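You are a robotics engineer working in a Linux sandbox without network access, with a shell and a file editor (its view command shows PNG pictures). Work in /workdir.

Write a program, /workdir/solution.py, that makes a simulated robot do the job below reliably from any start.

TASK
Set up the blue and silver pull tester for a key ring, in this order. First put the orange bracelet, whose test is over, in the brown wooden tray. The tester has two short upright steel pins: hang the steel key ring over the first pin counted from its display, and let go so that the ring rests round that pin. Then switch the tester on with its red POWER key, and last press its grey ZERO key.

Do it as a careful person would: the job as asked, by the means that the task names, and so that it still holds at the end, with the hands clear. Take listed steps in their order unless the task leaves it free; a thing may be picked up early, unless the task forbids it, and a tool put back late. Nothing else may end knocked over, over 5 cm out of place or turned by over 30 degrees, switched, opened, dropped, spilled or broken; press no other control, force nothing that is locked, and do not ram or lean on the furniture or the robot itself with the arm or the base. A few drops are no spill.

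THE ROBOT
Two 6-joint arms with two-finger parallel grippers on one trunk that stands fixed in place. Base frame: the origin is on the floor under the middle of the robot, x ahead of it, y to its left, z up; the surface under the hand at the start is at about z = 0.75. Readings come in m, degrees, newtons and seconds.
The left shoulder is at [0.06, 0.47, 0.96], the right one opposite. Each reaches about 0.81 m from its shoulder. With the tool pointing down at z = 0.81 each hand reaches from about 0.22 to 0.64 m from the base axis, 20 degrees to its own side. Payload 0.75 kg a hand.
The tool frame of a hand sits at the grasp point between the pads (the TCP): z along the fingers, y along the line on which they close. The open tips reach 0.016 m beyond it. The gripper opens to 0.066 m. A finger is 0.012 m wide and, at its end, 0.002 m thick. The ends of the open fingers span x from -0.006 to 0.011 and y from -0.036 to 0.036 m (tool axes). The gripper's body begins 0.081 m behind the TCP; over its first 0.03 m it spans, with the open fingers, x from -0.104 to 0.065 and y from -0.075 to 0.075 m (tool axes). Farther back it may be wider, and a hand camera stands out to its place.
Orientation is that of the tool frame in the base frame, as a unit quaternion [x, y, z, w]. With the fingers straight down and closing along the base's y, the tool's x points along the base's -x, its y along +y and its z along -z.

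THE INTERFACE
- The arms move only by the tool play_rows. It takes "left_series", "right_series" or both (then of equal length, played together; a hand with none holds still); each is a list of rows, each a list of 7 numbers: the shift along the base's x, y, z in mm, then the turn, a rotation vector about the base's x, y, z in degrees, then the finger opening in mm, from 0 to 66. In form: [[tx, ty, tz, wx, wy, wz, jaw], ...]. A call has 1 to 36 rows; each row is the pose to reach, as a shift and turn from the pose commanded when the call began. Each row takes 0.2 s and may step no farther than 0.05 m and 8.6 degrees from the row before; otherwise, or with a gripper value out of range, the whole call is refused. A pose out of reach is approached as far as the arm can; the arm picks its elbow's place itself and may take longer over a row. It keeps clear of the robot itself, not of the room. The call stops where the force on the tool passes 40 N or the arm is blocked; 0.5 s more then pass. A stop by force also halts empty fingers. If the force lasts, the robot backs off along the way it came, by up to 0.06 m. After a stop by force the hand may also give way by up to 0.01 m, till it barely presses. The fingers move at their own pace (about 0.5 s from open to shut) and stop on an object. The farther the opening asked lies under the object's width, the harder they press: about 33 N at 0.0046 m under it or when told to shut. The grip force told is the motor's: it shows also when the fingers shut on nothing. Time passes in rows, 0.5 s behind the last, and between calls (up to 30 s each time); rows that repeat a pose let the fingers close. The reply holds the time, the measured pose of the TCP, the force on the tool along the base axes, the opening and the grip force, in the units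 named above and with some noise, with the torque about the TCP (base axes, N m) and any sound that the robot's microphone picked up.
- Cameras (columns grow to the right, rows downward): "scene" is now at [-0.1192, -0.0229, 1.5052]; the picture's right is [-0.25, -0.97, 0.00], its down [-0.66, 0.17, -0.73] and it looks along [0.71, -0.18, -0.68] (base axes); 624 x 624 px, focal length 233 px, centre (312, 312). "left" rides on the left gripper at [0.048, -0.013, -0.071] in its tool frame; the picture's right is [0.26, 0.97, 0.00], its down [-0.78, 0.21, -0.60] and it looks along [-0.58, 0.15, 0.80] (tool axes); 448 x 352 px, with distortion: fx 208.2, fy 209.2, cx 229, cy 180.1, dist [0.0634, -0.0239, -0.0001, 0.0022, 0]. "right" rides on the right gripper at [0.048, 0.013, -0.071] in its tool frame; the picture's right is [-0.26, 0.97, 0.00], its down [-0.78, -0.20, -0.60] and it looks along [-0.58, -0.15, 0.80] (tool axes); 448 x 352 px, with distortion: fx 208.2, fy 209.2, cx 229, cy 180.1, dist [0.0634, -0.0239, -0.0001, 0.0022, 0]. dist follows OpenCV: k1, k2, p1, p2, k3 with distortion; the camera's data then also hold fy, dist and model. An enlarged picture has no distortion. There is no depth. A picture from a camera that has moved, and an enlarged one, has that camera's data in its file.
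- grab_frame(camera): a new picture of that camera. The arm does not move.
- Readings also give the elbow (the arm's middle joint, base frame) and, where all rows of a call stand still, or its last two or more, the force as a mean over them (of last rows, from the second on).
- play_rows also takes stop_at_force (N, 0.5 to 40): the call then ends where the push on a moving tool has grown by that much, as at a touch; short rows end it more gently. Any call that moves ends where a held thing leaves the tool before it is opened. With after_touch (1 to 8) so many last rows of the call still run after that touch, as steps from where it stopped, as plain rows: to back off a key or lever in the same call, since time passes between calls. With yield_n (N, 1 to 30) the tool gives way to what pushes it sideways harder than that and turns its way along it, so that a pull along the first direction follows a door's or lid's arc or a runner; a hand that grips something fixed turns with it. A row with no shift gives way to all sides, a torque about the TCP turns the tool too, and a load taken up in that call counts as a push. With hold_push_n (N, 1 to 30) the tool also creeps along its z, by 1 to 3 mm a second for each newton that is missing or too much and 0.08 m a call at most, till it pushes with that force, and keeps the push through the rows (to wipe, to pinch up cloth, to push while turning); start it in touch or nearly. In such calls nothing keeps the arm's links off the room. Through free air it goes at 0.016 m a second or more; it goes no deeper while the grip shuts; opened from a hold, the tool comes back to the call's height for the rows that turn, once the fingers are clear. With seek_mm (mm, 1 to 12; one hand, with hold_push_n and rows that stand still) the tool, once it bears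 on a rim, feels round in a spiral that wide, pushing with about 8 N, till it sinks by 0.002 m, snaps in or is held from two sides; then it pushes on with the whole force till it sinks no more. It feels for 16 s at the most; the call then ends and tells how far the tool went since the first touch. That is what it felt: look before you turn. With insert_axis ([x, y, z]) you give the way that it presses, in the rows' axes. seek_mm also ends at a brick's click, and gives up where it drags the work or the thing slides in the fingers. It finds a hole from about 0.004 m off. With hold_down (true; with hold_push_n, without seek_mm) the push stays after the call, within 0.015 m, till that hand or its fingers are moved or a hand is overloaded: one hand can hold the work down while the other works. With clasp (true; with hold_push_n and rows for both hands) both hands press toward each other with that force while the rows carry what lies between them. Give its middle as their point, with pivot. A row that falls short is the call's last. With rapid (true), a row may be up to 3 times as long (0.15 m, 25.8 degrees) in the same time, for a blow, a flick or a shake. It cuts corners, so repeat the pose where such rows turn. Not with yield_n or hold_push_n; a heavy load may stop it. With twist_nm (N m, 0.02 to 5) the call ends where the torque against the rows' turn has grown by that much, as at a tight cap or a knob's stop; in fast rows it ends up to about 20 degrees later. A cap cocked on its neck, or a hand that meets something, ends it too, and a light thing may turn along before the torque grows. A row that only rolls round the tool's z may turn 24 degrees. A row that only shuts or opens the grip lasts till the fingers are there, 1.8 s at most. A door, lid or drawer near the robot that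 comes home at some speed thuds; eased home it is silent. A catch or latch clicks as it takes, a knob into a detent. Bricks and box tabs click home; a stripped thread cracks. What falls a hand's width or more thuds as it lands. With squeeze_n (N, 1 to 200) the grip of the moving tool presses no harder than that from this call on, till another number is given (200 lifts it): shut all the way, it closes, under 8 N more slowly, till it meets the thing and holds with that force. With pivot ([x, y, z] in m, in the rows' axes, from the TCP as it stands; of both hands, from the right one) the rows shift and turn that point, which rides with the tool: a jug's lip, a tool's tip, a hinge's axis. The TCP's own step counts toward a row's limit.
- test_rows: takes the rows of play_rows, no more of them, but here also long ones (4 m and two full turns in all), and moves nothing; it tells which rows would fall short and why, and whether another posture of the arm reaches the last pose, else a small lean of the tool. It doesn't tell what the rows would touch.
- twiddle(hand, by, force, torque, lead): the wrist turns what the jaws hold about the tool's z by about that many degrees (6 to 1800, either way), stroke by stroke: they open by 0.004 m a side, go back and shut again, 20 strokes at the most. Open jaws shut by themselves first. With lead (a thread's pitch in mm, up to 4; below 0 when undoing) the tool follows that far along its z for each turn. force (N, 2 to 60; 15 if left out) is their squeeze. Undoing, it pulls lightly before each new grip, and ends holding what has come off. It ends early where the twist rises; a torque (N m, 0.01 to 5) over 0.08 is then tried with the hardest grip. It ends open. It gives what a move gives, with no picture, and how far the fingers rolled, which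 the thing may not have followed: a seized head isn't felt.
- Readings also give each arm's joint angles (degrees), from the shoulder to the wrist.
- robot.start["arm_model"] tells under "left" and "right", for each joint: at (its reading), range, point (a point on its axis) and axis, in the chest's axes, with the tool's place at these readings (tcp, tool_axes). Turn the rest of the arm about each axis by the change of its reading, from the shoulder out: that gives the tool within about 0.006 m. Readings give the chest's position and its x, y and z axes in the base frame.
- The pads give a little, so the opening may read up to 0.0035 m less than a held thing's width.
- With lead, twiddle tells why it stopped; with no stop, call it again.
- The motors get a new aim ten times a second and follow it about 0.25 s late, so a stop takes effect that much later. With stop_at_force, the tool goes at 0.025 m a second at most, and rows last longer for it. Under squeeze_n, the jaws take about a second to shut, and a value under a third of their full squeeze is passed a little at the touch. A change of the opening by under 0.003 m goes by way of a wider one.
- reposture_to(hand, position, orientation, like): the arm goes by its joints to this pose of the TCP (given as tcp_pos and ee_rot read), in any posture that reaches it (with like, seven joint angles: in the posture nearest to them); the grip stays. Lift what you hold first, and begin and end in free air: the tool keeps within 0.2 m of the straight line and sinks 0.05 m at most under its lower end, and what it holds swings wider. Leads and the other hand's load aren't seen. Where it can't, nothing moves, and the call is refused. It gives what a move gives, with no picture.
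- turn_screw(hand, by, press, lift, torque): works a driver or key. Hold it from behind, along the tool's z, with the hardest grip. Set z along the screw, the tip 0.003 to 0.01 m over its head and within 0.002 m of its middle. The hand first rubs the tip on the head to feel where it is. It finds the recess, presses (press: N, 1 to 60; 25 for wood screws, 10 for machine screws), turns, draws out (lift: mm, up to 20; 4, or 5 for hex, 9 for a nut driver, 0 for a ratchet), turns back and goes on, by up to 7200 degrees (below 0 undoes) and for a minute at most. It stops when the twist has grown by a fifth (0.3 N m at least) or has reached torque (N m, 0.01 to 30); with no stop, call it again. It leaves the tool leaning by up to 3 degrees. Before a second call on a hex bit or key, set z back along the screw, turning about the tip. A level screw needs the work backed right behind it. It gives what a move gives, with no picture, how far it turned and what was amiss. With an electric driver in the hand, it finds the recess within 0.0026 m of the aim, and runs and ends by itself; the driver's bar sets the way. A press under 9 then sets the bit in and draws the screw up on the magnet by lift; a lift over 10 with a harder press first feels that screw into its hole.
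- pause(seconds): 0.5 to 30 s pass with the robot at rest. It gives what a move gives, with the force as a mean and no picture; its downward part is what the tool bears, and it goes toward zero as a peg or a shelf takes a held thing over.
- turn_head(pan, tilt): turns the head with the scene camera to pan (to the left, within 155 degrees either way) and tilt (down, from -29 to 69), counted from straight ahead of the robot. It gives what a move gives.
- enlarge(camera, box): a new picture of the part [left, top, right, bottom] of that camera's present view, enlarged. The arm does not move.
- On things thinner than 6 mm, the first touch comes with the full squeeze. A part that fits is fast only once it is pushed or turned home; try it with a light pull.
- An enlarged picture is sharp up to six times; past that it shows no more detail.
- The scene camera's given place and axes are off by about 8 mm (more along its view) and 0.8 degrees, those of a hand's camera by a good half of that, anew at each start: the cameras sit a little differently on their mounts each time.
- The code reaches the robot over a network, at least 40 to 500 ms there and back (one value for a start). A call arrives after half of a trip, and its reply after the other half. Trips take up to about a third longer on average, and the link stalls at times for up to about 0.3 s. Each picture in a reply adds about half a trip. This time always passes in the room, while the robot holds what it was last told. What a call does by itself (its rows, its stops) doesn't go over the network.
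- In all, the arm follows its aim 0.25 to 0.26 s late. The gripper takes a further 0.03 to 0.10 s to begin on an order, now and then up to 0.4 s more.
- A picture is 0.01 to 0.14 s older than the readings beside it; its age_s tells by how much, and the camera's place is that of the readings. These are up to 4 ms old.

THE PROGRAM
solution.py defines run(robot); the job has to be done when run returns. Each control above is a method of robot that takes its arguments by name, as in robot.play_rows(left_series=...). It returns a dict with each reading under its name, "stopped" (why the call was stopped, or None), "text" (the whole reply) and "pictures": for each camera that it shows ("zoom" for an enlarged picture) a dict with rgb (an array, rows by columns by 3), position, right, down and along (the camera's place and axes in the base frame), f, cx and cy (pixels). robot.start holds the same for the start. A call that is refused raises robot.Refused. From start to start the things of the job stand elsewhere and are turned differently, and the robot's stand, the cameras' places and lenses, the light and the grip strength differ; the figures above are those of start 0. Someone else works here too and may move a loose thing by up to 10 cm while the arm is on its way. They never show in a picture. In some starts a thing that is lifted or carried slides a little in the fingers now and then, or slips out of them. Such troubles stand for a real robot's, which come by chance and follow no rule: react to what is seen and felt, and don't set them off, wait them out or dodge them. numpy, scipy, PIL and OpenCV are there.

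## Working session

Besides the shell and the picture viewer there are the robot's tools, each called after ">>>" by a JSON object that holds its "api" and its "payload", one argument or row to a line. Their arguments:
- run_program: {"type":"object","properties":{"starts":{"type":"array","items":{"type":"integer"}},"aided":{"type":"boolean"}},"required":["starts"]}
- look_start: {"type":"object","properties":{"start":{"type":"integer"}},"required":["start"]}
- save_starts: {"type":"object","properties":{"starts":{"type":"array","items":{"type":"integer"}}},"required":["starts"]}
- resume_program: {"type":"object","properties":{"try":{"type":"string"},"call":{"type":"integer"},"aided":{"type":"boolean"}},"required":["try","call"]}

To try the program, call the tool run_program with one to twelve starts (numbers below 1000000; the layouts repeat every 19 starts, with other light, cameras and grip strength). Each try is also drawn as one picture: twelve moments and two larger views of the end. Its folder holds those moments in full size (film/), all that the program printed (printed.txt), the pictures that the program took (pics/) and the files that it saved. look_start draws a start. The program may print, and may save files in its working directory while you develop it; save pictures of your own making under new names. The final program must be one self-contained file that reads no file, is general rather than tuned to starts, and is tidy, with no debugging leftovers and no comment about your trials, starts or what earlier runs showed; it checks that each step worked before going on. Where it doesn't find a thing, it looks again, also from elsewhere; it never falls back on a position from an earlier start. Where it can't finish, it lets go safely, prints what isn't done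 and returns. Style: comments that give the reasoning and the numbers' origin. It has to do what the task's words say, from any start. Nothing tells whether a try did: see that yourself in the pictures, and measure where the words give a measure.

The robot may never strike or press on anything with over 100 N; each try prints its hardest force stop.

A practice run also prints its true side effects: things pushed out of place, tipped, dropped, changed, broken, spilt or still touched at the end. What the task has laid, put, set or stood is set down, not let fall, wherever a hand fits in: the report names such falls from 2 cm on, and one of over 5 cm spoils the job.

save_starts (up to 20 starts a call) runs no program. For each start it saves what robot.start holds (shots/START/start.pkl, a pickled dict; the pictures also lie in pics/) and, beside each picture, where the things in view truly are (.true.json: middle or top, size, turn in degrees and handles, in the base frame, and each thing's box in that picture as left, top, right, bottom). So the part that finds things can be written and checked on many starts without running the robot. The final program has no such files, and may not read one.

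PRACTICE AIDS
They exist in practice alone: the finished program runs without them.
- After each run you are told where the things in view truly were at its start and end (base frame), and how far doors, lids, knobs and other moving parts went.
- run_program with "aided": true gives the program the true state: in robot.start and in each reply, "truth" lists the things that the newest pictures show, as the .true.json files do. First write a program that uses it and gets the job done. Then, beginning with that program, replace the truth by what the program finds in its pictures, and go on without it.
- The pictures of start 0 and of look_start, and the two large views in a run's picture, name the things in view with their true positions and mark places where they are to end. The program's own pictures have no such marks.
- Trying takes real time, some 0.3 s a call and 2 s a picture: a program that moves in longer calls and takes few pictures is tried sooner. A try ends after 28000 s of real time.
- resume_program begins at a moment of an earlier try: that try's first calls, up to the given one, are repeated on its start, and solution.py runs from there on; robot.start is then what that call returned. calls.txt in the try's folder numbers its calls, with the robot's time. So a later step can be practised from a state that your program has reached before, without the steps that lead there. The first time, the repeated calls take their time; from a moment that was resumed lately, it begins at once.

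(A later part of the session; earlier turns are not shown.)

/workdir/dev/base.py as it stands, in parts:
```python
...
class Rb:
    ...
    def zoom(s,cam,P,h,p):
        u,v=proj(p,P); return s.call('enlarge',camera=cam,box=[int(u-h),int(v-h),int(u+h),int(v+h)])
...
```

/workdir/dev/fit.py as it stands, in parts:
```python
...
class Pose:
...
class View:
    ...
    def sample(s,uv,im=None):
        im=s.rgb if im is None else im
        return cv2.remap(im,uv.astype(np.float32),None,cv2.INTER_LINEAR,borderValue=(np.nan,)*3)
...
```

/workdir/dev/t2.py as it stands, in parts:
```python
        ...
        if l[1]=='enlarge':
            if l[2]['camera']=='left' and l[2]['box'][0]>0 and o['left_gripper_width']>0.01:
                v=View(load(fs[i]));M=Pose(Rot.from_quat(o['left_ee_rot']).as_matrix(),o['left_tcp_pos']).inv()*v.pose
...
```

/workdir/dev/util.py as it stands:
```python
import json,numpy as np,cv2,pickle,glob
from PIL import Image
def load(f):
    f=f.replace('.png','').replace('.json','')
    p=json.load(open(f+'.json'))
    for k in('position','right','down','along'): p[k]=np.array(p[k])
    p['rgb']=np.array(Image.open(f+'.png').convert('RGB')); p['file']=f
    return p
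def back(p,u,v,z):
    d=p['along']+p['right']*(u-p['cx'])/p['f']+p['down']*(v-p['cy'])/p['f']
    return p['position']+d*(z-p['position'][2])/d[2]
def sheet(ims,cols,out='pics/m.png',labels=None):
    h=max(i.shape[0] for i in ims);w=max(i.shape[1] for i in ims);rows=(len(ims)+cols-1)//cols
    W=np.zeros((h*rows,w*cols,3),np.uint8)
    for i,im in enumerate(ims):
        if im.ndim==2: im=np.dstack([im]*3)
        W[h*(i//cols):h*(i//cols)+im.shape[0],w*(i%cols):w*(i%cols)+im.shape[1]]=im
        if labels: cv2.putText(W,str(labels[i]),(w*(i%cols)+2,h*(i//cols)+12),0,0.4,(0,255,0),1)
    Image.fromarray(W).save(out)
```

>>> {"api": "run_program", "payload": {
  "starts": [1,2,6,8,13,17],
  "aided": true
}}

```text
start 1: the program ran to its end; ended at 42 s after 42 calls; force stops 0; side effects: none; picture: runs/005_start1/film.png
truly, at the start (base frame, m): orange bracelet middle [0.239, -0.16, 0.759], turned 168.0 degrees; wooden tray top [0.715, -0.28, 0.754], turned -90.0 degrees; large key ring middle [0.256, 0.122, 0.752], turned -133.0 degrees; tester pins top [0.525, 0.08, 0.768], turned -90.0 degrees; tester power key middle [0.501, 0.202, 0.798], slid to -0.0 (shut 0.0, open 0.002); tester zero key middle [0.501, 0.17, 0.798], slid to -0.0 (shut 0.0, open 0.002); fuser plunger middle [0.6, 0.33, 0.886], slid to -0.0 (shut 0.0, open 0.022); tester slide middle [0.525, -0.003, 0.789], slid to -0.0 (shut 0.0, open 0.045); blue zip pull middle [0.485, 0.388, 0.754], turned -85.0 degrees; cord end fuser middle [0.6, 0.4, 0.813], turned -90.0 degrees; counter clear key middle [0.506, -0.164, 0.787], slid to -0.0 (shut 0.0, open 0.002); counter add key middle [0.506, -0.196, 0.787], slid to -0.0 (shut 0.0, open 0.002); fuser power key middle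 [0.57, 0.475, 0.792], slid to -0.0 (shut 0.0, open 0.002); tally counter middle [0.52, -0.18, 0.767], turned -90.0 degrees; jig slider middle [0.685, 0.0, 0.783], slid to 0.0 (shut 0.0, open 0.08); bracelet jig middle [0.685, 0.02, 0.784], turned -90.0 degrees
truly, at the end (base frame, m): orange bracelet middle [0.239, -0.16, 0.759], turned 168.0 degrees; wooden tray top [0.715, -0.28, 0.754], turned -90.0 degrees; tester pins top [0.525, 0.08, 0.768], turned -90.0 degrees; tester power key middle [0.501, 0.202, 0.798], slid to -0.0 (shut 0.0, open 0.002); tester zero key middle [0.501, 0.17, 0.798], slid to -0.0 (shut 0.0, open 0.002); tester slide middle [0.525, -0.003, 0.789], slid to -0.0 (shut 0.0, open 0.045); bracelet jig middle [0.685, 0.02, 0.784], turned -90.0 degrees; jig slider middle [0.685, 0.0, 0.783], slid to 0.0 (shut 0.0, open 0.08); fuser plunger middle [0.6, 0.33, 0.886], slid to -0.0 (shut 0.0, open 0.022); counter clear key middle [0.506, -0.164, 0.787], slid to -0.0 (shut 0.0, open 0.002); tally counter middle [0.52, -0.18, 0.767], turned -90.0 degrees; counter add key middle [0.506, -0.196, 0.787], slid to -0.0 (shut 0.0, open 0.002); charging pad cord middle [0.81, 0.133, 0.759]; blue zip pull middle [0.485, 0.388, 0.754], turned -85.0 degrees; cord end fuser middle [0.6, 0.4, 0.813], turned -90.0 degrees; charging pad middle [0.795, -0.02, 0.755], turned -90.0 degrees
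truly, parts that move: tester power key slides from 0 (shut) to 2 (open) mm: -0 at the start, -0 to -0 on the way, -0 at the end; tester zero key slides from 0 (shut) to 2 (open) mm: -0 at the start, -0 to -0 on the way, -0 at the end; fuser plunger slides from 0 (shut) to 22 (open) mm: -0 at the start, -0 to -0 on the way, -0 at the end; tester slide slides from 0 (shut) to 45 (open) mm: -0 at the start, -0 to -0 on the way, -0 at the end; counter clear key slides from 0 (shut) to 2 (open) mm: -0 at the start, -0 to -0 on the way, -0 at the end; counter add key slides from 0 (shut) to 2 (open) mm: -0 at the start, -0 to -0 on the way, -0 at the end; fuser power key slides from 0 (shut) to 2 (open) mm: -0 at the start, -0 to -0 on the way, -0 at the end; jig slider slides from 0 (shut) to 80 (open) mm: 0 at the start, 0 to 0 on the way, 0 at the end

start 2: the program ran to its end; ended at 42 s after 42 calls; force stops 0; side effects: none; picture: runs/005_start2/film.png
truly, at the start (base frame, m): orange bracelet middle [0.262, -0.217, 0.759], turned 136.0 degrees; wooden tray top [0.715, -0.28, 0.754], turned -90.0 degrees; tester pins top [0.525, 0.08, 0.768], turned -90.0 degrees; tester power key middle [0.501, 0.202, 0.798], slid to -0.0 (shut 0.0, open 0.002); tester zero key middle [0.501, 0.17, 0.798], slid to -0.0 (shut 0.0, open 0.002); counter clear key middle [0.506, -0.164, 0.787], slid to -0.0 (shut 0.0, open 0.002); counter add key middle [0.506, -0.196, 0.787], slid to -0.0 (shut 0.0, open 0.002); tally counter middle [0.52, -0.18, 0.767], turned -90.0 degrees; tester slide middle [0.525, -0.003, 0.789], slid to -0.0 (shut 0.0, open 0.045); fuser plunger middle [0.6, 0.33, 0.886], slid to -0.0 (shut 0.0, open 0.022); black buckle middle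 [0.528, -0.316, 0.754], turned -20.0 degrees; blue zip pull middle [0.485, 0.388, 0.754], turned -85.0 degrees
truly, at the end (base frame, m): orange bracelet middle [0.262, -0.217, 0.759], turned 136.0 degrees; wooden tray top [0.715, -0.28, 0.754], turned -90.0 degrees; tester pins top [0.525, 0.08, 0.768], turned -90.0 degrees; tester power key middle [0.501, 0.202, 0.798], slid to -0.0 (shut 0.0, open 0.002); tester zero key middle [0.501, 0.17, 0.798], slid to -0.0 (shut 0.0, open 0.002); tester slide middle [0.525, -0.003, 0.789], slid to -0.0 (shut 0.0, open 0.045); bracelet jig middle [0.685, 0.02, 0.784], turned -90.0 degrees; jig slider middle [0.685, 0.0, 0.783], slid to 0.0 (shut 0.0, open 0.08); fuser plunger middle [0.6, 0.33, 0.886], slid to -0.0 (shut 0.0, open 0.022); counter clear key middle [0.506, -0.164, 0.787], slid to -0.0 (shut 0.0, open 0.002); tally counter middle [0.52, -0.18, 0.767], turned -90.0 degrees; counter add key middle [0.506, -0.196, 0.787], slid to -0.0 (shut 0.0, open 0.002); blue zip pull middle [0.485, 0.388, 0.754], turned -85.0 degrees; charging pad cord middle [0.81, 0.133, 0.759]; cord end fuser middle [0.6, 0.4, 0.813], turned -90.0 degrees; charging pad middle [0.795, -0.02, 0.755], turned -90.0 degrees
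truly, parts that move: tester power key slides from 0 (shut) to 2 (open) mm: -0 at the start, -0 to -0 on the way, -0 at the end; tester zero key slides from 0 (shut) to 2 (open) mm: -0 at the start, -0 to -0 on the way, -0 at the end; counter clear key slides from 0 (shut) to 2 (open) mm: -0 at the start, -0 to -0 on the way, -0 at the end; counter add key slides from 0 (shut) to 2 (open) mm: -0 at the start, -0 to -0 on the way, -0 at the end; tester slide slides from 0 (shut) to 45 (open) mm: -0 at the start, -0 to -0 on the way, -0 at the end; fuser plunger slides from 0 (shut) to 22 (open) mm: -0 at the start, -0 to -0 on the way, -0 at the end; fuser power key slides from 0 (shut) to 2 (open) mm: -0 at the start, -0 to -0 on the way, -0 at the end; jig slider slides from 0 (shut) to 80 (open) mm: 0 at the start, 0 to 0 on the way, 0 at the end

start 6: the program ran to its end; ended at 45 s after 42 calls; force stops 0; side effects: none; picture: runs/005_start6/film.png
truly, at the start (base frame, m): orange bracelet middle [0.246, -0.1, 0.759], turned 127.0 degrees; wooden tray top [0.665, -0.33, 0.754], turned -90.0 degrees; tester pins top [0.475, 0.03, 0.768], turned -90.0 degrees; tester power key middle [0.451, 0.152, 0.798], slid to -0.0 (shut 0.0, open 0.002); tester zero key middle [0.451, 0.12, 0.798], slid to -0.0 (shut 0.0, open 0.002); counter clear key middle [0.456, -0.214, 0.787], slid to -0.0 (shut 0.0, open 0.002); counter add key middle [0.456, -0.246, 0.787], slid to -0.0 (shut 0.0, open 0.002); tester slide middle [0.475, -0.053, 0.789], slid to -0.0 (shut 0.0, open 0.045); fuser plunger middle [0.55, 0.28, 0.886], slid to -0.0 (shut 0.0, open 0.022); tally counter middle [0.47, -0.23, 0.767], turned -90.0 degrees; blue zip pull middle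 [0.435, 0.338, 0.754], turned -85.0 degrees; black buckle middle [0.478, -0.366, 0.754], turned -20.0 degrees; cord end fuser middle [0.55, 0.35, 0.813], turned -90.0 degrees; black buckle tongue middle [0.472, -0.382, 0.754], turned -20.0 degrees; jig slider middle [0.635, -0.05, 0.783], slid to 0.0 (shut 0.0, open 0.08); fuser power key middle [0.52, 0.425, 0.792], slid to -0.0 (shut 0.0, open 0.002)
truly, at the end (base frame, m): orange bracelet middle [0.246, -0.1, 0.759], turned 127.0 degrees; wooden tray top [0.665, -0.33, 0.754], turned -90.0 degrees; tester pins top [0.475, 0.03, 0.768], turned -90.0 degrees; tester power key middle [0.451, 0.152, 0.798], slid to -0.0 (shut 0.0, open 0.002); tester zero key middle [0.451, 0.12, 0.798], slid to -0.0 (shut 0.0, open 0.002); tester slide middle [0.475, -0.053, 0.789], slid to -0.0 (shut 0.0, open 0.045); bracelet jig middle [0.635, -0.03, 0.784], turned -90.0 degrees; jig slider middle [0.635, -0.05, 0.783], slid to 0.0 (shut 0.0, open 0.08); fuser plunger middle [0.55, 0.28, 0.886], slid to -0.0 (shut 0.0, open 0.022); counter clear key middle [0.456, -0.214, 0.787], slid to -0.0 (shut 0.0, open 0.002); tally counter middle [0.47, -0.23, 0.767], turned -90.0 degrees; counter add key middle [0.456, -0.246, 0.787], slid to -0.0 (shut 0.0, open 0.002); charging pad cord middle [0.76, 0.083, 0.759]; blue zip pull middle [0.435, 0.338, 0.754], turned -85.0 degrees; cord end fuser middle [0.55, 0.35, 0.813], turned -90.0 degrees; charging pad middle [0.745, -0.07, 0.755], turned -90.0 degrees
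truly, parts that move: tester power key slides from 0 (shut) to 2 (open) mm: -0 at the start, -0 to -0 on the way, -0 at the end; tester zero key slides from 0 (shut) to 2 (open) mm: -0 at the start, -0 to -0 on the way, -0 at the end; counter clear key slides from 0 (shut) to 2 (open) mm: -0 at the start, -0 to -0 on the way, -0 at the end; counter add key slides from 0 (shut) to 2 (open) mm: -0 at the start, -0 to -0 on the way, -0 at the end; tester slide slides from 0 (shut) to 45 (open) mm: -0 at the start, -0 to -0 on the way, -0 at the end; fuser plunger slides from 0 (shut) to 22 (open) mm: -0 at the start, -0 to -0 on the way, -0 at the end; jig slider slides from 0 (shut) to 80 (open) mm: 0 at the start, 0 to 0 on the way, 0 at the end; fuser power key slides from 0 (shut) to 2 (open) mm: -0 at the start, -0 to -0 on the way, -0 at the end

start 8: the program ran to its end; ended at 41 s after 42 calls; force stops 0; side effects: none; picture: runs/005_start8/film.png
truly, at the start (base frame, m): orange bracelet middle [0.274, -0.168, 0.759], turned -44.0 degrees; wooden tray top [0.665, -0.23, 0.754], turned -90.0 degrees; large key ring middle [0.335, 0.251, 0.752], turned 4.0 degrees; tester pins top [0.475, 0.13, 0.768], turned -90.0 degrees; tester power key middle [0.451, 0.252, 0.798], slid to -0.0 (shut 0.0, open 0.002); tester zero key middle [0.451, 0.22, 0.798], slid to -0.0 (shut 0.0, open 0.002); fuser plunger middle [0.55, 0.38, 0.886], slid to -0.0 (shut 0.0, open 0.022); blue zip pull middle [0.435, 0.438, 0.754], turned -85.0 degrees; counter clear key middle [0.456, -0.114, 0.787], slid to -0.0 (shut 0.0, open 0.002); counter add key middle [0.456, -0.146, 0.787], slid to -0.0 (shut 0.0, open 0.002); cord end fuser middle [0.55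, 0.45, 0.813], turned -90.0 degrees; fuser power key middle [0.52, 0.525, 0.792], slid to -0.0 (shut 0.0, open 0.002); tester slide middle [0.475, 0.047, 0.789], slid to -0.0 (shut 0.0, open 0.045); tally counter middle [0.47, -0.13, 0.767], turned -90.0 degrees; black buckle middle [0.478, -0.266, 0.754], turned -20.0 degrees; black buckle tongue middle [0.472, -0.282, 0.754], turned -20.0 degrees
truly, at the end (base frame, m): orange bracelet middle [0.274, -0.168, 0.759], turned -44.0 degrees; wooden tray top [0.665, -0.23, 0.754], turned -90.0 degrees; large key ring middle [0.335, 0.251, 0.752], turned 4.0 degrees; tester pins top [0.475, 0.13, 0.768], turned -90.0 degrees; tester power key middle [0.451, 0.252, 0.798], slid to -0.0 (shut 0.0, open 0.002); tester zero key middle [0.451, 0.22, 0.798], slid to -0.0 (shut 0.0, open 0.002); tester slide middle [0.475, 0.047, 0.789], slid to -0.0 (shut 0.0, open 0.045); bracelet jig middle [0.635, 0.07, 0.784], turned -90.0 degrees; jig slider middle [0.635, 0.05, 0.783], slid to 0.0 (shut 0.0, open 0.08); fuser plunger middle [0.55, 0.38, 0.886], slid to -0.0 (shut 0.0, open 0.022); counter clear key middle [0.456, -0.114, 0.787], slid to -0.0 (shut 0.0, open 0.002); tally counter middle [0.47, -0.13, 0.767], turned -90.0 degrees; counter add key middle [0.456, -0.146, 0.787], slid to -0.0 (shut 0.0, open 0.002); charging pad cord middle [0.76, 0.183, 0.759]; blue zip pull middle [0.435, 0.438, 0.754], turned -85.0 degrees; cord end fuser middle [0.55, 0.45, 0.813], turned -90.0 degrees
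truly, parts that move: tester power key slides from 0 (shut) to 2 (open) mm: -0 at the start, -0 to -0 on the way, -0 at the end; tester zero key slides from 0 (shut) to 2 (open) mm: -0 at the start, -0 to -0 on the way, -0 at the end; fuser plunger slides from 0 (shut) to 22 (open) mm: -0 at the start, -0 to -0 on the way, -0 at the end; counter clear key slides from 0 (shut) to 2 (open) mm: -0 at the start, -0 to -0 on the way, -0 at the end; counter add key slides from 0 (shut) to 2 (open) mm: -0 at the start, -0 to -0 on the way, -0 at the end; fuser power key slides from 0 (shut) to 2 (open) mm: -0 at the start, -0 to -0 on the way, -0 at the end; tester slide slides from 0 (shut) to 45 (open) mm: -0 at the start, -0 to -0 on the way, -0 at the end; jig slider slides from 0 (shut) to 80 (open) mm: 0 at the start, 0 to 0 on the way, 0 at the end

start 13: the program ran to its end; ended at 42 s after 42 calls; force stops 0; side effects: none; picture: runs/005_start13/film.png
truly, at the start (base frame, m): orange bracelet middle [0.251, -0.023, 0.759], turned -110.0 degrees; wooden tray top [0.715, -0.28, 0.754], turned -90.0 degrees; large key ring middle [0.363, 0.205, 0.752], turned -60.0 degrees; tester pins top [0.525, 0.08, 0.768], turned -90.0 degrees; tester power key middle [0.501, 0.202, 0.798], slid to -0.0 (shut 0.0, open 0.002); tester zero key middle [0.501, 0.17, 0.798], slid to -0.0 (shut 0.0, open 0.002); fuser plunger middle [0.6, 0.33, 0.886], slid to -0.0 (shut 0.0, open 0.022); blue zip pull middle [0.485, 0.388, 0.754], turned -85.0 degrees; counter clear key middle [0.506, -0.164, 0.787], slid to -0.0 (shut 0.0, open 0.002); cord end fuser middle [0.6, 0.4, 0.813], turned -90.0 degrees; counter add key middle [0.506, -0.196, 0.787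], slid to -0.0 (shut 0.0, open 0.002); tester slide middle [0.525, -0.003, 0.789], slid to -0.0 (shut 0.0, open 0.045); fuser power key middle [0.57, 0.475, 0.792], slid to -0.0 (shut 0.0, open 0.002); tally counter middle [0.52, -0.18, 0.767], turned -90.0 degrees
truly, at the end (base frame, m): orange bracelet middle [0.251, -0.023, 0.759], turned -110.0 degrees; wooden tray top [0.715, -0.28, 0.754], turned -90.0 degrees; large key ring middle [0.363, 0.205, 0.752], turned -60.0 degrees; tester pins top [0.525, 0.08, 0.768], turned -90.0 degrees; tester power key middle [0.501, 0.202, 0.798], slid to -0.0 (shut 0.0, open 0.002); tester zero key middle [0.501, 0.17, 0.798], slid to -0.0 (shut 0.0, open 0.002); tester slide middle [0.525, -0.003, 0.789], slid to -0.0 (shut 0.0, open 0.045); bracelet jig middle [0.685, 0.02, 0.784], turned -90.0 degrees; jig slider middle [0.685, 0.0, 0.783], slid to 0.0 (shut 0.0, open 0.08); fuser plunger middle [0.6, 0.33, 0.886], slid to -0.0 (shut 0.0, open 0.022); counter clear key middle [0.506, -0.164, 0.787], slid to -0.0 (shut 0.0, open 0.002); tally counter middle [0.52, -0.18, 0.767], turned -90.0 degrees; blue zip pull middle [0.485, 0.388, 0.754], turned -85.0 degrees; charging pad cord middle [0.81, 0.133, 0.759]; cord end fuser middle [0.6, 0.4, 0.813], turned -90.0 degrees; counter add key middle [0.506, -0.196, 0.787], slid to -0.0 (shut 0.0, open 0.002)
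truly, parts that move: tester power key slides from 0 (shut) to 2 (open) mm: -0 at the start, -0 to -0 on the way, -0 at the end; tester zero key slides from 0 (shut) to 2 (open) mm: -0 at the start, -0 to -0 on the way, -0 at the end; fuser plunger slides from 0 (shut) to 22 (open) mm: -0 at the start, -0 to -0 on the way, -0 at the end; counter clear key slides from 0 (shut) to 2 (open) mm: -0 at the start, -0 to -0 on the way, -0 at the end; counter add key slides from 0 (shut) to 2 (open) mm: -0 at the start, -0 to -0 on the way, -0 at the end; tester slide slides from 0 (shut) to 45 (open) mm: -0 at the start, -0 to -0 on the way, -0 at the end; fuser power key slides from 0 (shut) to 2 (open) mm: -0 at the start, -0 to -0 on the way, -0 at the end; jig slider slides from 0 (shut) to 80 (open) mm: 0 at the start, 0 to 0 on the way, 0 at the end

start 17: the program ran to its end; ended at 61 s after 42 calls; force stops 0; side effects: none; picture: runs/005_start17/film.png
truly, at the start (base frame, m): orange bracelet middle [0.352, -0.083, 0.759], turned -144.0 degrees; wooden tray top [0.715, -0.28, 0.754], turned -90.0 degrees; large key ring middle [0.222, 0.029, 0.752], turned -35.0 degrees; tester pins top [0.525, 0.08, 0.768], turned -90.0 degrees; tester power key middle [0.501, 0.202, 0.798], slid to -0.0 (shut 0.0, open 0.002); tester zero key middle [0.501, 0.17, 0.798], slid to -0.0 (shut 0.0, open 0.002); tester slide middle [0.525, -0.003, 0.789], slid to -0.0 (shut 0.0, open 0.045); counter clear key middle [0.506, -0.164, 0.787], slid to -0.0 (shut 0.0, open 0.002); counter add key middle [0.506, -0.196, 0.787], slid to -0.0 (shut 0.0, open 0.002); fuser plunger middle [0.6, 0.33, 0.886], slid to -0.0 (shut 0.0, open 0.022); tally counter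 middle [0.52, -0.18, 0.767], turned -90.0 degrees; blue zip pull middle [0.485, 0.388, 0.754], turned -85.0 degrees
truly, at the end (base frame, m): orange bracelet middle [0.352, -0.083, 0.759], turned -144.0 degrees; wooden tray top [0.715, -0.28, 0.754], turned -90.0 degrees; tester pins top [0.525, 0.08, 0.768], turned -90.0 degrees; tester power key middle [0.501, 0.202, 0.798], slid to -0.0 (shut 0.0, open 0.002); tester zero key middle [0.501, 0.17, 0.798], slid to -0.0 (shut 0.0, open 0.002); tester slide middle [0.525, -0.003, 0.789], slid to -0.0 (shut 0.0, open 0.045); bracelet jig middle [0.685, 0.02, 0.784], turned -90.0 degrees; jig slider middle [0.685, 0.0, 0.783], slid to 0.0 (shut 0.0, open 0.08); fuser plunger middle [0.6, 0.33, 0.886], slid to -0.0 (shut 0.0, open 0.022); counter clear key middle [0.506, -0.164, 0.787], slid to -0.0 (shut 0.0, open 0.002); tally counter middle [0.52, -0.18, 0.767], turned -90.0 degrees; counter add key middle [0.506, -0.196, 0.787], slid to -0.0 (shut 0.0, open 0.002); charging pad cord middle [0.81, 0.133, 0.759]; blue zip pull middle [0.485, 0.388, 0.754], turned -85.0 degrees; cord end fuser middle [0.6, 0.4, 0.813], turned -90.0 degrees; charging pad middle [0.795, -0.02, 0.755], turned -90.0 degrees
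truly, parts that move: tester power key slides from 0 (shut) to 2 (open) mm: -0 at the start, -0 to -0 on the way, -0 at the end; tester zero key slides from 0 (shut) to 2 (open) mm: -0 at the start, -0 to -0 on the way, -0 at the end; tester slide slides from 0 (shut) to 45 (open) mm: -0 at the start, -0 to -0 on the way, -0 at the end; counter clear key slides from 0 (shut) to 2 (open) mm: -0 at the start, -0 to -0 on the way, -0 at the end; counter add key slides from 0 (shut) to 2 (open) mm: -0 at the start, -0 to -0 on the way, -0 at the end; fuser plunger slides from 0 (shut) to 22 (open) mm: -0 at the start, -0 to -0 on the way, -0 at the end; fuser power key slides from 0 (shut) to 2 (open) mm: -0 at the start, -0 to -0 on the way, -0 at the end; jig slider slides from 0 (shut) to 80 (open) mm: 0 at the start, 0 to 0 on the way, 0 at the end
```

```bash
cd /workdir; cat >> dev/util.py <<'E'
def tagged(tag,runs='runs/005_*'):
    for d in sorted(glob.glob(runs)):
        fs=sorted(glob.glob(d+'/pics/*zoom.png'))
        for f,(t,o,T) in zip(fs,pickle.load(open(d+'/tags.pkl','rb'))):
            if t in tag.split(): yield d.split('start')[1],load(f),o,T
E
python3 - <<'E'
import sys; sys.path.insert(0,'dev')
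from util import *
ims=[]
for tag,k in (('tile',0),('tray',0),('sb',0),('hb',1),('hrz',2)):
    L=list(tagged(tag));n=len(L)//6
    for i in (0,2,3,5):
        im=L[i*n+k][1]['rgb']
        if im.shape[0]==624: im=cv2.resize(im[67:557],(448,352),interpolation=cv2.INTER_AREA)
        ims.append(im)
sheet([cv2.resize(i,None,fx=.85,fy=.85,interpolation=cv2.INTER_AREA) for i in ims],4)
E
```

```text
(no output)
```

View /workdir/pics/m.png

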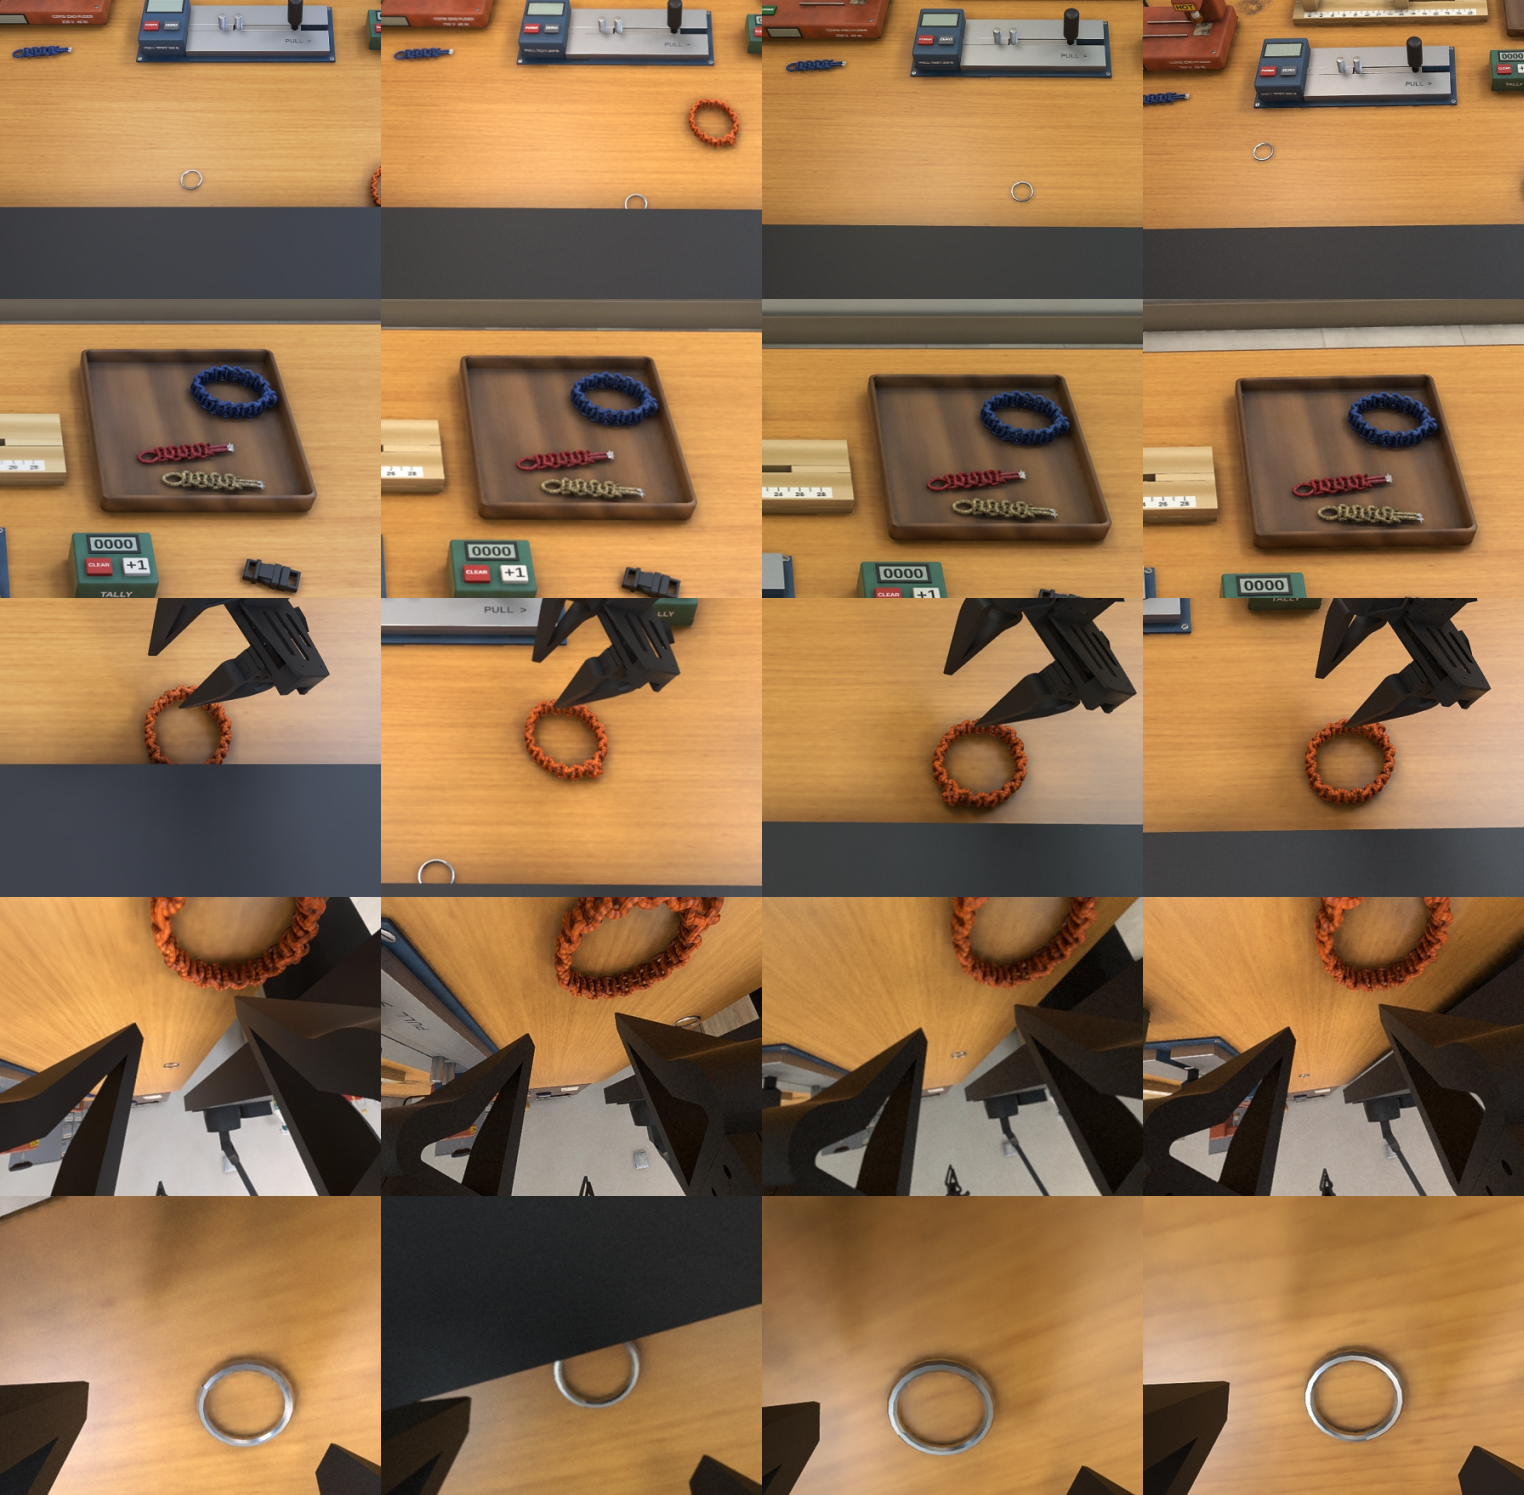

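```bash
cd /workdir; cat > dev/t3.py <<'E'
import sys; sys.path.insert(0,'dev')
from util import *; from fit import *
np.set_printoptions(suppress=True,precision=2,linewidth=200)
M0={'left':Pose(Rot.from_rotvec([-31.18,-23.96,72.45],degrees=True).as_matrix(),[.048,-.013,-.0705]),'right':Pose(Rot.from_rotvec([-25.69,-33.42,100.79],degrees=True).as_matrix(),[.048,.013,-.0705])}
def chain(g):
    xa,xb,y0,th,ox,oy,ix,iy,z=g
    return np.array([[xa+ox*20,y0+th+oy*20,z-20],[xa,y0+th,z],[xa,y0,z],[xb,y0,z],[xb+ix*20,y0+iy*20,z-20]])/1000
SS=[(0,t) for t in np.linspace(0.1,0.97,14)]+[(1,t) for t in(0.4,0.6)]+[(2,t) for t in np.linspace(.1,.9,12)]+[(3,t) for t in np.linspace(.04,1,14)]
SI=np.array([s[0] for s in SS]);ST=np.array([s[1] for s in SS])
def fp(g,w):
    out=[]
    for k,s in((0,1),(1,-1)):
        c=chain(g[9*k:9*k+9]);P=c[SI]+(c[SI+1]-c[SI])*ST[:,None];out.append((P+[0,w/2,0])*[1,s,1])
    return np.concatenate(out)
data=[];keys=[]
for tag,h in(('fl','left'),('fr','right')):
    for s,p,o,T in tagged(tag):
        v=View(p)
        if (s,h) not in keys:keys.append((s,h))
        L=cv2.GaussianBlur(v.rgb[...,0],(0,0),0.8);th=(np.percentile(L,5)+np.percentile(L,70))/2;m=L<th
        d=cv2.GaussianBlur(np.where(m,0.5-ndi.distance_transform_edt(m),ndi.distance_transform_edt(~m)-0.5).astype(np.float32),(0,0),1).astype(float)
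        data.append((keys.index((s,h)),v,o[h+'_gripper_width'],M0[h],d))
g0=np.tile([6,-6,0,1.5,.45,.45,-.45,0,16],2);gs=np.tile([.3,.3,.3,1,1,1,1,.02,.1],2)
def res(x,full=False):
    P={};out=[]
    for st,v,w,M,d in data:
        y=x[18+6*st:24+6*st]
        C=Pose(Rot.from_rotvec(y[3:],degrees=True).as_matrix()@M.R,M.p+y[:3]/1000).inv()
        u=v.px(C(fp(x[:18],w)));r=ndi.map_coordinates(d,u.T[::-1],order=1,mode='nearest')
        ok=np.clip(np.minimum(u-3,np.array([444,348])-u).min(1)/10,0,1); out.append(r*ok)
    if full:return out
    return np.r_[np.concatenate(out),(x[18:].reshape(-1,6)/[4,4,4,.3,.3,.3]).ravel()*0.2,(x[:18]-g0)/gs*.2*W]
x=np.r_[g0,np.zeros(6*len(keys))]
for fs_,W in ((10,100),(2,1),(.5,1)): x=least_squares(res,x,loss='cauchy',f_scale=fs_,max_nfev=25).x
print(x[:18].reshape(2,9))
for k,y in zip(keys,x[18:].reshape(-1,6)):print(k,y)
print([float(np.median(abs(r[r!=0])).round(2)) for r in res(x,True)])
pickle.dump(dict(zip(keys,x[18:].reshape(-1,6))),open('dev/mounts.pkl','wb'))
E
python3 dev/t3.py
```

```text
[[-5.19 -5.18 -3.12 -0.04  0.42 -0.15 -0.22 -0.21 15.93]
 [-6.08 -6.08  9.36 -0.04  0.45 -0.3   0.45 -0.3  16.01]]
('1', 'left') [-23.97 -15.99  15.41  19.91  -4.11 -10.86]
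('13', 'left') [-13.04   9.42 -10.67   7.43   0.82   1.64]
('17', 'left') [-11.45   7.97 -16.24   7.82   2.03   2.28]
('2', 'left') [-15.48  11.42  -3.89   7.36   3.4    2.77]
('6', 'left') [-16.85   6.84  -2.12   8.29  -2.2    1.74]
('8', 'left') [-13.22   8.54 -11.37   8.08   0.07   2.22]
('1', 'right') [-10.9  -13.67  -9.29  -6.76  -1.57  -2.36]
('13', 'right') [-11.64 -19.41 -13.33  -6.86   0.36  -3.42]
('17', 'right') [ 2.33 -1.56 -9.03 -6.78  1.4  10.32]
('2', 'right') [-10.64  -8.16  -9.95   1.38   2.01   0.63]
('6', 'right') [-12.38  -8.68  -5.13  -0.17   1.73  -0.55]
('8', 'right') [ -8.3   -5.28 -12.66  -1.19   0.16  -0.65]
[0.05, 0.04, 0.23, 0.09, 0.21, 0.22, 0.77, 0.14, 0.31, 0.13, 0.41, 0.13, 0.25, 0.09, 0.54, 0.11, 0.36, 0.58, 0.54, 0.13, 0.66, 0.04, 0.45, 0.21]
```

```bash
cd /workdir; cat > dev/t3.py <<'E'
import sys; sys.path.insert(0,'dev')
from util import *; from fit import *
np.set_printoptions(suppress=True,precision=2,linewidth=200)
M0={'left':Pose(Rot.from_rotvec([-31.18,-23.96,72.45],degrees=True).as_matrix(),[.048,-.013,-.0705]),'right':Pose(Rot.from_rotvec([-25.69,-33.42,100.79],degrees=True).as_matrix(),[.048,.013,-.0705])}
def chain(g,w,s):
    xa,xb,y0,th,ox,oy,ix,z=g
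    return (np.array([[xa+ox*20,y0+th+oy*20,z-20],[xa,y0+th,z],[xa,y0,z],[xb,y0,z],[xb+ix*20,y0,z-20]])/1000+[0,w/2,0])*[1,s,1]
g0=np.array([5.5,-5.5,0,1.5,.39,0,-.39,16])
def corners(v,u):
    L=np.log(cv2.GaussianBlur(v.rgb[...,0],(0,0),0.7)+40)
    c=np.round((u[2]+u[3])/2).astype(int);h=36
    t=np.full((2*h+1,2*h+1),255,np.uint8);uu=u.copy();uu[0]=u[1]+3*(u[0]-u[1]);uu[4]=u[3]+3*(u[4]-u[3])
    cv2.fillPoly(t,[np.round((uu-c+h)*16).astype(np.int32)],0,cv2.LINE_AA,4)
    Lp=cv2.copyMakeBorder(L,h,h,h,h,cv2.BORDER_REPLICATE)
    sc=cv2.matchTemplate(Lp,t.astype(np.float32),cv2.TM_CCOEFF_NORMED);j,i=np.unravel_index(sc.argmax(),sc.shape)
    u=u+[i,j]-c
    for it in range(3):
        lines=[]
        for k in range(4):
            a,b=u[k],u[k+1];d=(b-a)/np.linalg.norm(b-a);n=np.array([-d[1],d[0]])
            ts=np.linspace(.15,.85,20) if k!=1 else np.array([.4,.5,.6])
            p=a+ts[:,None]*(b-a);kk=np.arange(-6,6.1,.25)
            pr=v.sample(p[:,None]+n*kk[None,:,None])[...,0];ok=np.isfinite(pr).all(1)
            g=abs(pr[:,4:]-pr[:,:-4])[ok];g=np.maximum(g-g.max(1,keepdims=True)*.5,0);q=p[ok]+n*((g*kk[2:-2]).sum(1)/g.sum(1))[:,None]
            if k!=1: l=cv2.fitLine(q.astype(np.float32),cv2.DIST_HUBER,0,.01,.01).ravel();d=l[:2];m=l[2:]
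            else: m=q.mean(0)
            lines.append(np.cross([*m,1],[*(m+d),1]))
        for k in range(3): x=np.cross(lines[k],lines[k+1]);u[k+1]=x[:2]/x[2]
        for k,l in((0,lines[0]),(4,lines[3])): u[k]-=l[:2]*(l@[*u[k],1])/(l[:2]@l[:2])
    return u,sc.max()
data=[];keys=[]
for tag,h in(('fl','left'),('fr','right')):
    for s,p,o,T in tagged(tag):
        v=View(p);w=o[h+'_gripper_width']
        if (s,h) not in keys:keys.append((s,h))
        for sg in(1,-1):
            try: u,sc=corners(v,v.px(M0[h].inv()(chain(g0,w,sg))))
            except Exception as e: print(s,h,w,sg,'fail');continue
            data.append((keys.index((s,h)),v,w,M0[h],sg,u,sc))
print([float('%.2f'%d[6]) for d in data]);print([d[2] for d in data[::2]])
gs=np.tile([1,1,1,1,1,.01,1,.1],2);g0=np.tile(g0,2)
def res(x,full=False):
    out=[]
    for st,v,w,M,sg,u,_ in data:
        y=x[16+6*st:22+6*st]
        C=Pose(Rot.from_rotvec(y[3:],degrees=True).as_matrix()@M.R,M.p+y[:3]/1000).inv()
        p=v.px(C(chain(x[:8] if sg>0 else x[8:16],w,sg)))
        cr=lambda a,b:(a[0]*b[1]-a[1]*b[0])/np.linalg.norm(b)
        out.append(np.r_[(p-u)[1:4].ravel(),cr(p[0]-u[0],u[1]-u[0]),cr(p[4]-u[4],u[3]-u[4])])
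    if full:return out
    return np.r_[np.concatenate(out),(x[16:].reshape(-1,6)/[4,4,4,.3,.3,.3]).ravel()*0.4,(x[:16]-g0)/gs*.4,(x[0]+x[1]+x[8]+x[9])*3]
x=np.r_[g0,np.zeros(6*len(keys))]
for fs_ in (50,.7): x=least_squares(res,x,loss='soft_l1',f_scale=fs_,max_nfev=30,x_scale='jac').x
print(x[:16].reshape(2,8))
for k,y in zip(keys,x[16:].reshape(-1,6)):print(k,y)
print([float(np.std(r).round(1)) for r in res(x,True)])
pickle.dump(dict(zip(keys,x[16:].reshape(-1,6))),open('dev/mounts.pkl','wb'))
E
python3 dev/t3.py
```

```text
1 left 0.0299 -1 fail
17 left 0.0299 -1 fail
8 left 0.03 -1 fail
1 right 0.066 1 fail
2 right 0.03 1 fail
6 right 0.0299 1 fail
[0.97, 0.98, 0.98, 0.96, 0.98, 0.98, 0.64, 0.96, 0.96, 0.97, 0.98, 0.99, 0.98, 0.61, 0.99, 0.97, 0.99, 0.57, 0.9, 0.99, 0.98, 0.98, 0.66, 0.98, 0.89, 0.96, 0.59, 0.97, 0.97, 0.95, 0.63, 0.93, 0.95, 0.95, 0.86, 0.97, 0.97, 0.97, 0.97, 0.96, 0.66, 0.92]
[0.066, 0.0299, 0.066, 0.03, 0.066, 0.066, 0.03, 0.0659, 0.0299, 0.0659, 0.03, 0.0299, 0.066, 0.03, 0.066, 0.0299, 0.066, 0.03, 0.0659, 0.0659, 0.03]
[[  9.85   0.87   0.2    1.42   0.31  -0.16  -0.38   2.54]
 [  0.22 -10.9   -2.39   1.89   0.48  -0.28   0.13  26.86]]
('1', 'left') [ -6.51 -10.88  -5.53  -7.14   0.29  -2.56]
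('13', 'left') [-6.84 -7.1  -5.37 -6.27  1.55 -3.07]
('17', 'left') [ -4.64 -10.84  -8.56  -6.63   1.97  -2.7 ]
('2', 'left') [-7.91 -4.52  0.88 -6.62  3.48 -2.7 ]
('6', 'left') [-11.31  -9.95   4.11  -7.52  -0.84  -2.76]
('8', 'left') [-6.78 -9.33 -4.55 -6.51  0.36 -2.75]
('1', 'right') [  5.96 -10.22  32.82  -4.79 -15.7   -6.71]
('13', 'right') [ -0.73 -12.03  -4.16  -8.2   -2.28  -2.59]
('17', 'right') [-10.2    8.38  -3.14   0.29   6.18   1.12]
('2', 'right') [ -1.45 -12.98  -6.3   -6.89   1.58  -1.03]
('6', 'right') [ -4.   -10.34   2.08  -7.06   0.85  -1.69]
('8', 'right') [  0.23 -10.96  -4.47  -9.07  -0.9   -2.69]
[1.1, 1.2, 0.6, 1.3, 1.1, 0.5, 3.6, 1.2, 0.8, 0.4, 2.1, 1.5, 0.6, 3.2, 1.5, 2.2, 1.0, 85.4, 0.9, 1.2, 0.6, 8.1, 90.8, 16.5, 3.4, 1.0, 28.0, 1.0, 4.6, 5.7, 60.0, 95.9, 16.2, 1.7, 1.0, 2.4, 1.2, 0.7, 3.7, 0.9, 46.7, 0.6]
```

```bash
cd /workdir; python3 - <<'E'
s=open('dev/t3.py').read()
s=s.replace("xa,xb,y0,th,ox,oy,ix,z=g","xa,xb,y0,th,ox,oy,ix,iy=g;z=16").replace("[xb+ix*20,y0,z-20]","[xb+ix*20,y0+iy*20,z-20]").replace("1.5,.39,0,-.39,16]","1.5,.4,.4,-.39,0.1]")
s=s.replace("[1,1,1,1,1,.01,1,.1]","[1,1,1,1,1,1,1,1]").replace("            data.append((keys","            if sc>0.9:data.append((keys").replace(";print([d[2] for d in data[::2]])","")
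open('dev/t3.py','w').write(s)
E
python3 dev/t3.py
```

```text
1 right 0.066 1 fail
6 right 0.0659 -1 fail
8 right 0.0659 -1 fail
[0.97, 0.97, 0.97, 0.95, 0.96, 0.97, 0.97, 0.96, 0.96, 0.94, 0.96, 0.92, 0.97, 0.97, 0.97, 0.95, 0.99, 0.98, 0.99, 0.91, 0.98, 0.97, 0.97, 0.98, 0.97, 0.96, 0.96, 0.94, 0.94, 0.92, 0.94, 0.95, 0.95, 0.96, 0.95, 0.92]/workdir/dev/t3.py:26: RuntimeWarning: Mean of empty slice.
  else: m=q.mean(0)
numpy/_core/_methods.py:136: RuntimeWarning: invalid value encountered in divide
  ret = um.true_divide(
Traceback (most recent call last):
  File "/workdir/dev/t3.py", line 53, in <module>
    for fs_ in (50,.7): x=least_squares(res,x,loss='soft_l1',f_scale=fs_,max_nfev=30,x_scale='jac').x
                          ~~~~~~~~~~~~~^^^^^^^^^^^^^^^^^^^^^^^^^^^^^^^^^^^^^^^^^^^^^^^^^^^^^^^^^^^^
ValueError: Residuals are not finite in the initial point.
```

```bash
cd /workdir; python3 - <<'E'
s=open('dev/t3.py').read()
s=s.replace("if sc>0.9:","if sc>0.9 and np.isfinite(u).all() and abs(u-v.px(M0[h].inv()(chain(g0,w,sg))))[2].max()<60:")
s+='''
ims={}
for (st,v,w,M,sg,u,_) in data:
    im=ims.setdefault((st,w),v.rgb.astype(np.uint8).copy());cv2.polylines(im,[u.round().astype(np.int32)],False,(0,255,0))
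sheet([cv2.resize(i,None,fx=.5,fy=.5,interpolation=cv2.INTER_AREA) for i in ims.values()],6)
'''
s=s.replace("for fs_ in (50,.7): x=least_squares(res,x,loss='soft_l1'","for fs_ in (50,3,.7): x=least_squares(res,x,loss='cauchy'")
open('dev/t3.py','w').write(s)
E
python3 dev/t3.py 2>/dev/null
```

```text
1 right 0.066 1 fail
6 right 0.0659 -1 fail
8 right 0.0659 -1 fail
[0.97, 0.97, 0.97, 0.95, 0.96, 0.97, 0.97, 0.96, 0.96, 0.94, 0.96, 0.92, 0.97, 0.97, 0.97, 0.95, 0.99, 0.98, 0.99, 0.91, 0.98, 0.97, 0.97, 0.98, 0.97, 0.96, 0.96, 0.94, 0.94, 0.92, 0.94, 0.95, 0.96, 0.95, 0.92]
[[ 4.87 -5.06 -0.04  1.49  0.4  -0.19 -0.34  0.09]
 [ 5.09 -4.89 -0.04  1.54  0.21  0.42 -0.36  0.1 ]]
('1', 'left') [-6.69 -1.51 -2.11 -0.19 -0.17  0.22]
('13', 'left') [-5.08  2.06 -0.68  0.54 -0.24 -0.2 ]
('17', 'left') [-2.22 -1.88 -3.62 -0.19 -0.16  0.06]
('2', 'left') [-3.92  3.59  6.83  0.06 -0.06  0.26]
('6', 'left') [-13.07  -1.06   6.72   0.19  -0.32  -0.01]
('8', 'left') [-6.73 -1.05 -1.01  0.   -0.24 -0.11]
('1', 'right') [-8.35  3.01  3.98 -0.16 -0.04  0.32]
('13', 'right') [-4.29 -0.87 -4.31  0.22  0.08 -0.37]
('17', 'right') [ 2.05  3.47 -5.96 -0.12  1.08 -0.09]
('2', 'right') [-2.72 -5.71 -3.74  0.25  1.76 -0.31]
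('6', 'right') [-5.76 -3.04  2.62 -0.05  2.04 -0.13]
('8', 'right') [-1.22  2.37 -3.82  0.01  0.    0.22]
[2.3, 0.1, 1.2, 0.2, 1.5, 0.2, 0.2, 0.2, 1.3, 38.2, 0.3, 0.2, 37.5, 0.4, 21.0, 0.2, 4.1, 0.1, 2.8, 0.2, 0.1, 1.0, 0.3, 0.2, 0.2, 13.7, 0.1, 95.3, 41.7, 24.8, 1.3, 0.7, 46.0, 66.0, 0.2]
```

View /workdir/pics/m.png

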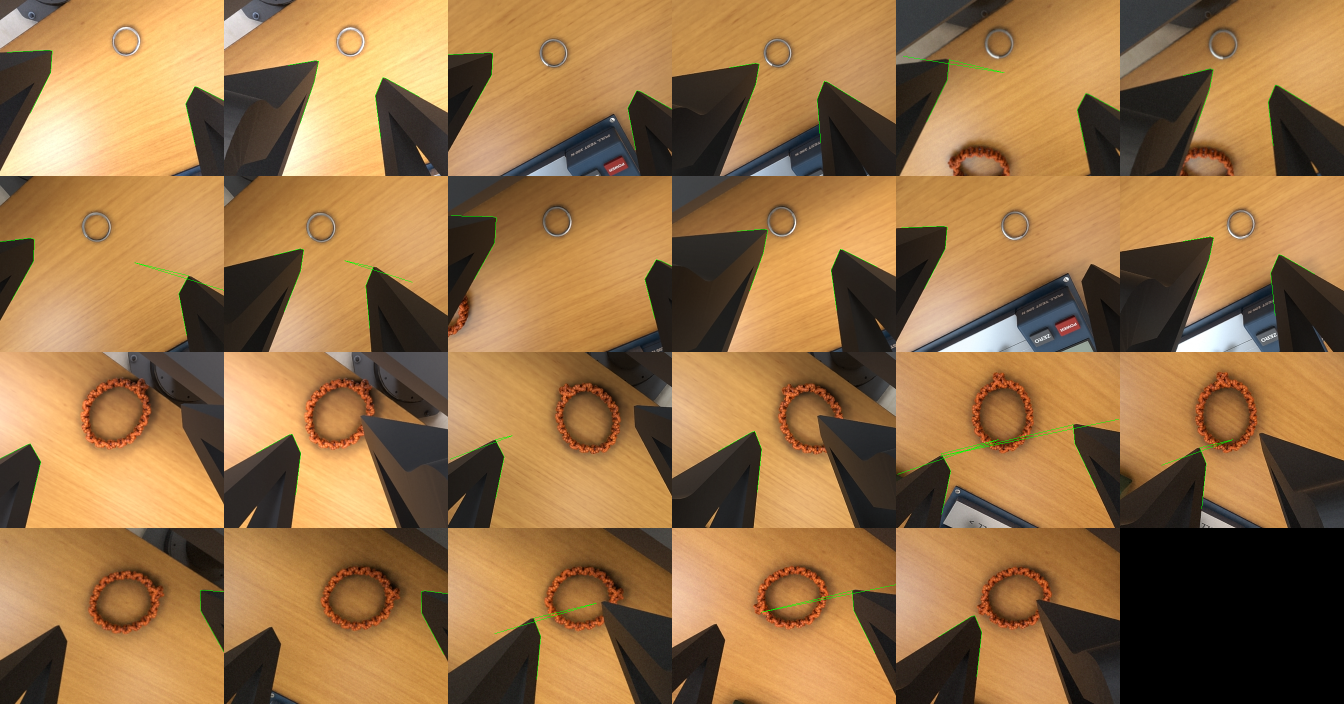

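```bash
cd /workdir; python3 - <<'E'
s=open('dev/t3.py').read()
s=s.replace("x[:8] if sg>0 else x[8:16]","x[:8]").replace("[5.5,-5.5,0,1.5,.4,.4,-.39,0.1]","[9.5,-0.5,0,1.5,.3,.35,-.35,0.1]").replace("(x[0]+x[1]+x[8]+x[9])*3","(x[0]+x[1]-9)*3")
open('dev/t3.py','w').write(s)
E
python3 dev/t3.py 2>/dev/null
```

```text
1 right 0.066 1 fail
[0.99, 0.98, 0.99, 0.97, 0.98, 0.99, 0.99, 0.98, 0.98, 0.96, 0.98, 0.94, 0.99, 0.98, 0.98, 0.97, 0.98, 0.98, 0.99, 0.92, 0.92, 0.99, 0.98, 0.99, 0.99, 0.98, 0.9, 0.98, 0.9, 0.98, 0.96, 0.96, 0.91, 0.94, 0.95, 0.97, 0.96, 0.99, 0.97, 0.96, 0.98, 0.93]
[[ 9.49 -0.5  -0.03  1.52  0.2   0.44 -0.35  0.09]
 [ 9.5  -0.5  -0.    1.5   0.3   0.35 -0.35  0.1 ]]
('1', 'left') [-2.4  -1.54 -2.26 -0.14 -0.04  0.08]
('13', 'left') [-0.78  1.94 -0.86  0.53 -0.11 -0.35]
('17', 'left') [ 2.54 -1.79 -3.65 -0.09 -0.3  -0.02]
('2', 'left') [ 0.79  3.58  6.84  0.15 -0.22  0.09]
('6', 'left') [-8.73 -1.16  6.65  0.21 -0.23 -0.2 ]
('8', 'left') [-2.35 -1.01 -1.09  0.1  -0.18 -0.24]
('1', 'right') [-4.17  2.84  3.79 -0.28  0.1   0.33]
('13', 'right') [ 0.1  -1.06 -5.13 -0.07  0.2  -0.31]
('17', 'right') [ 7.61  3.31 -5.3  -0.11  0.45 -0.28]
('2', 'right') [ 4.38 -5.26 -1.61  0.08  0.12  0.28]
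('6', 'right') [ 1.62 -2.48  4.21  0.32  0.05 -0.18]
('8', 'right') [ 3.09  2.55 -3.93  0.15  0.12  0.14]
[0.2, 0.2, 0.3, 0.3, 0.2, 0.2, 0.2, 0.3, 0.2, 0.1, 0.3, 0.3, 0.1, 0.3, 0.2, 0.2, 0.5, 0.2, 0.1, 0.3, 0.2, 0.2, 0.4, 0.3, 0.2, 0.1, 0.3, 0.2, 1.6, 0.2, 0.8, 0.2, 0.6, 0.2, 1.4, 0.2, 0.1, 0.1, 0.1, 0.2, 0.1, 0.1]
```

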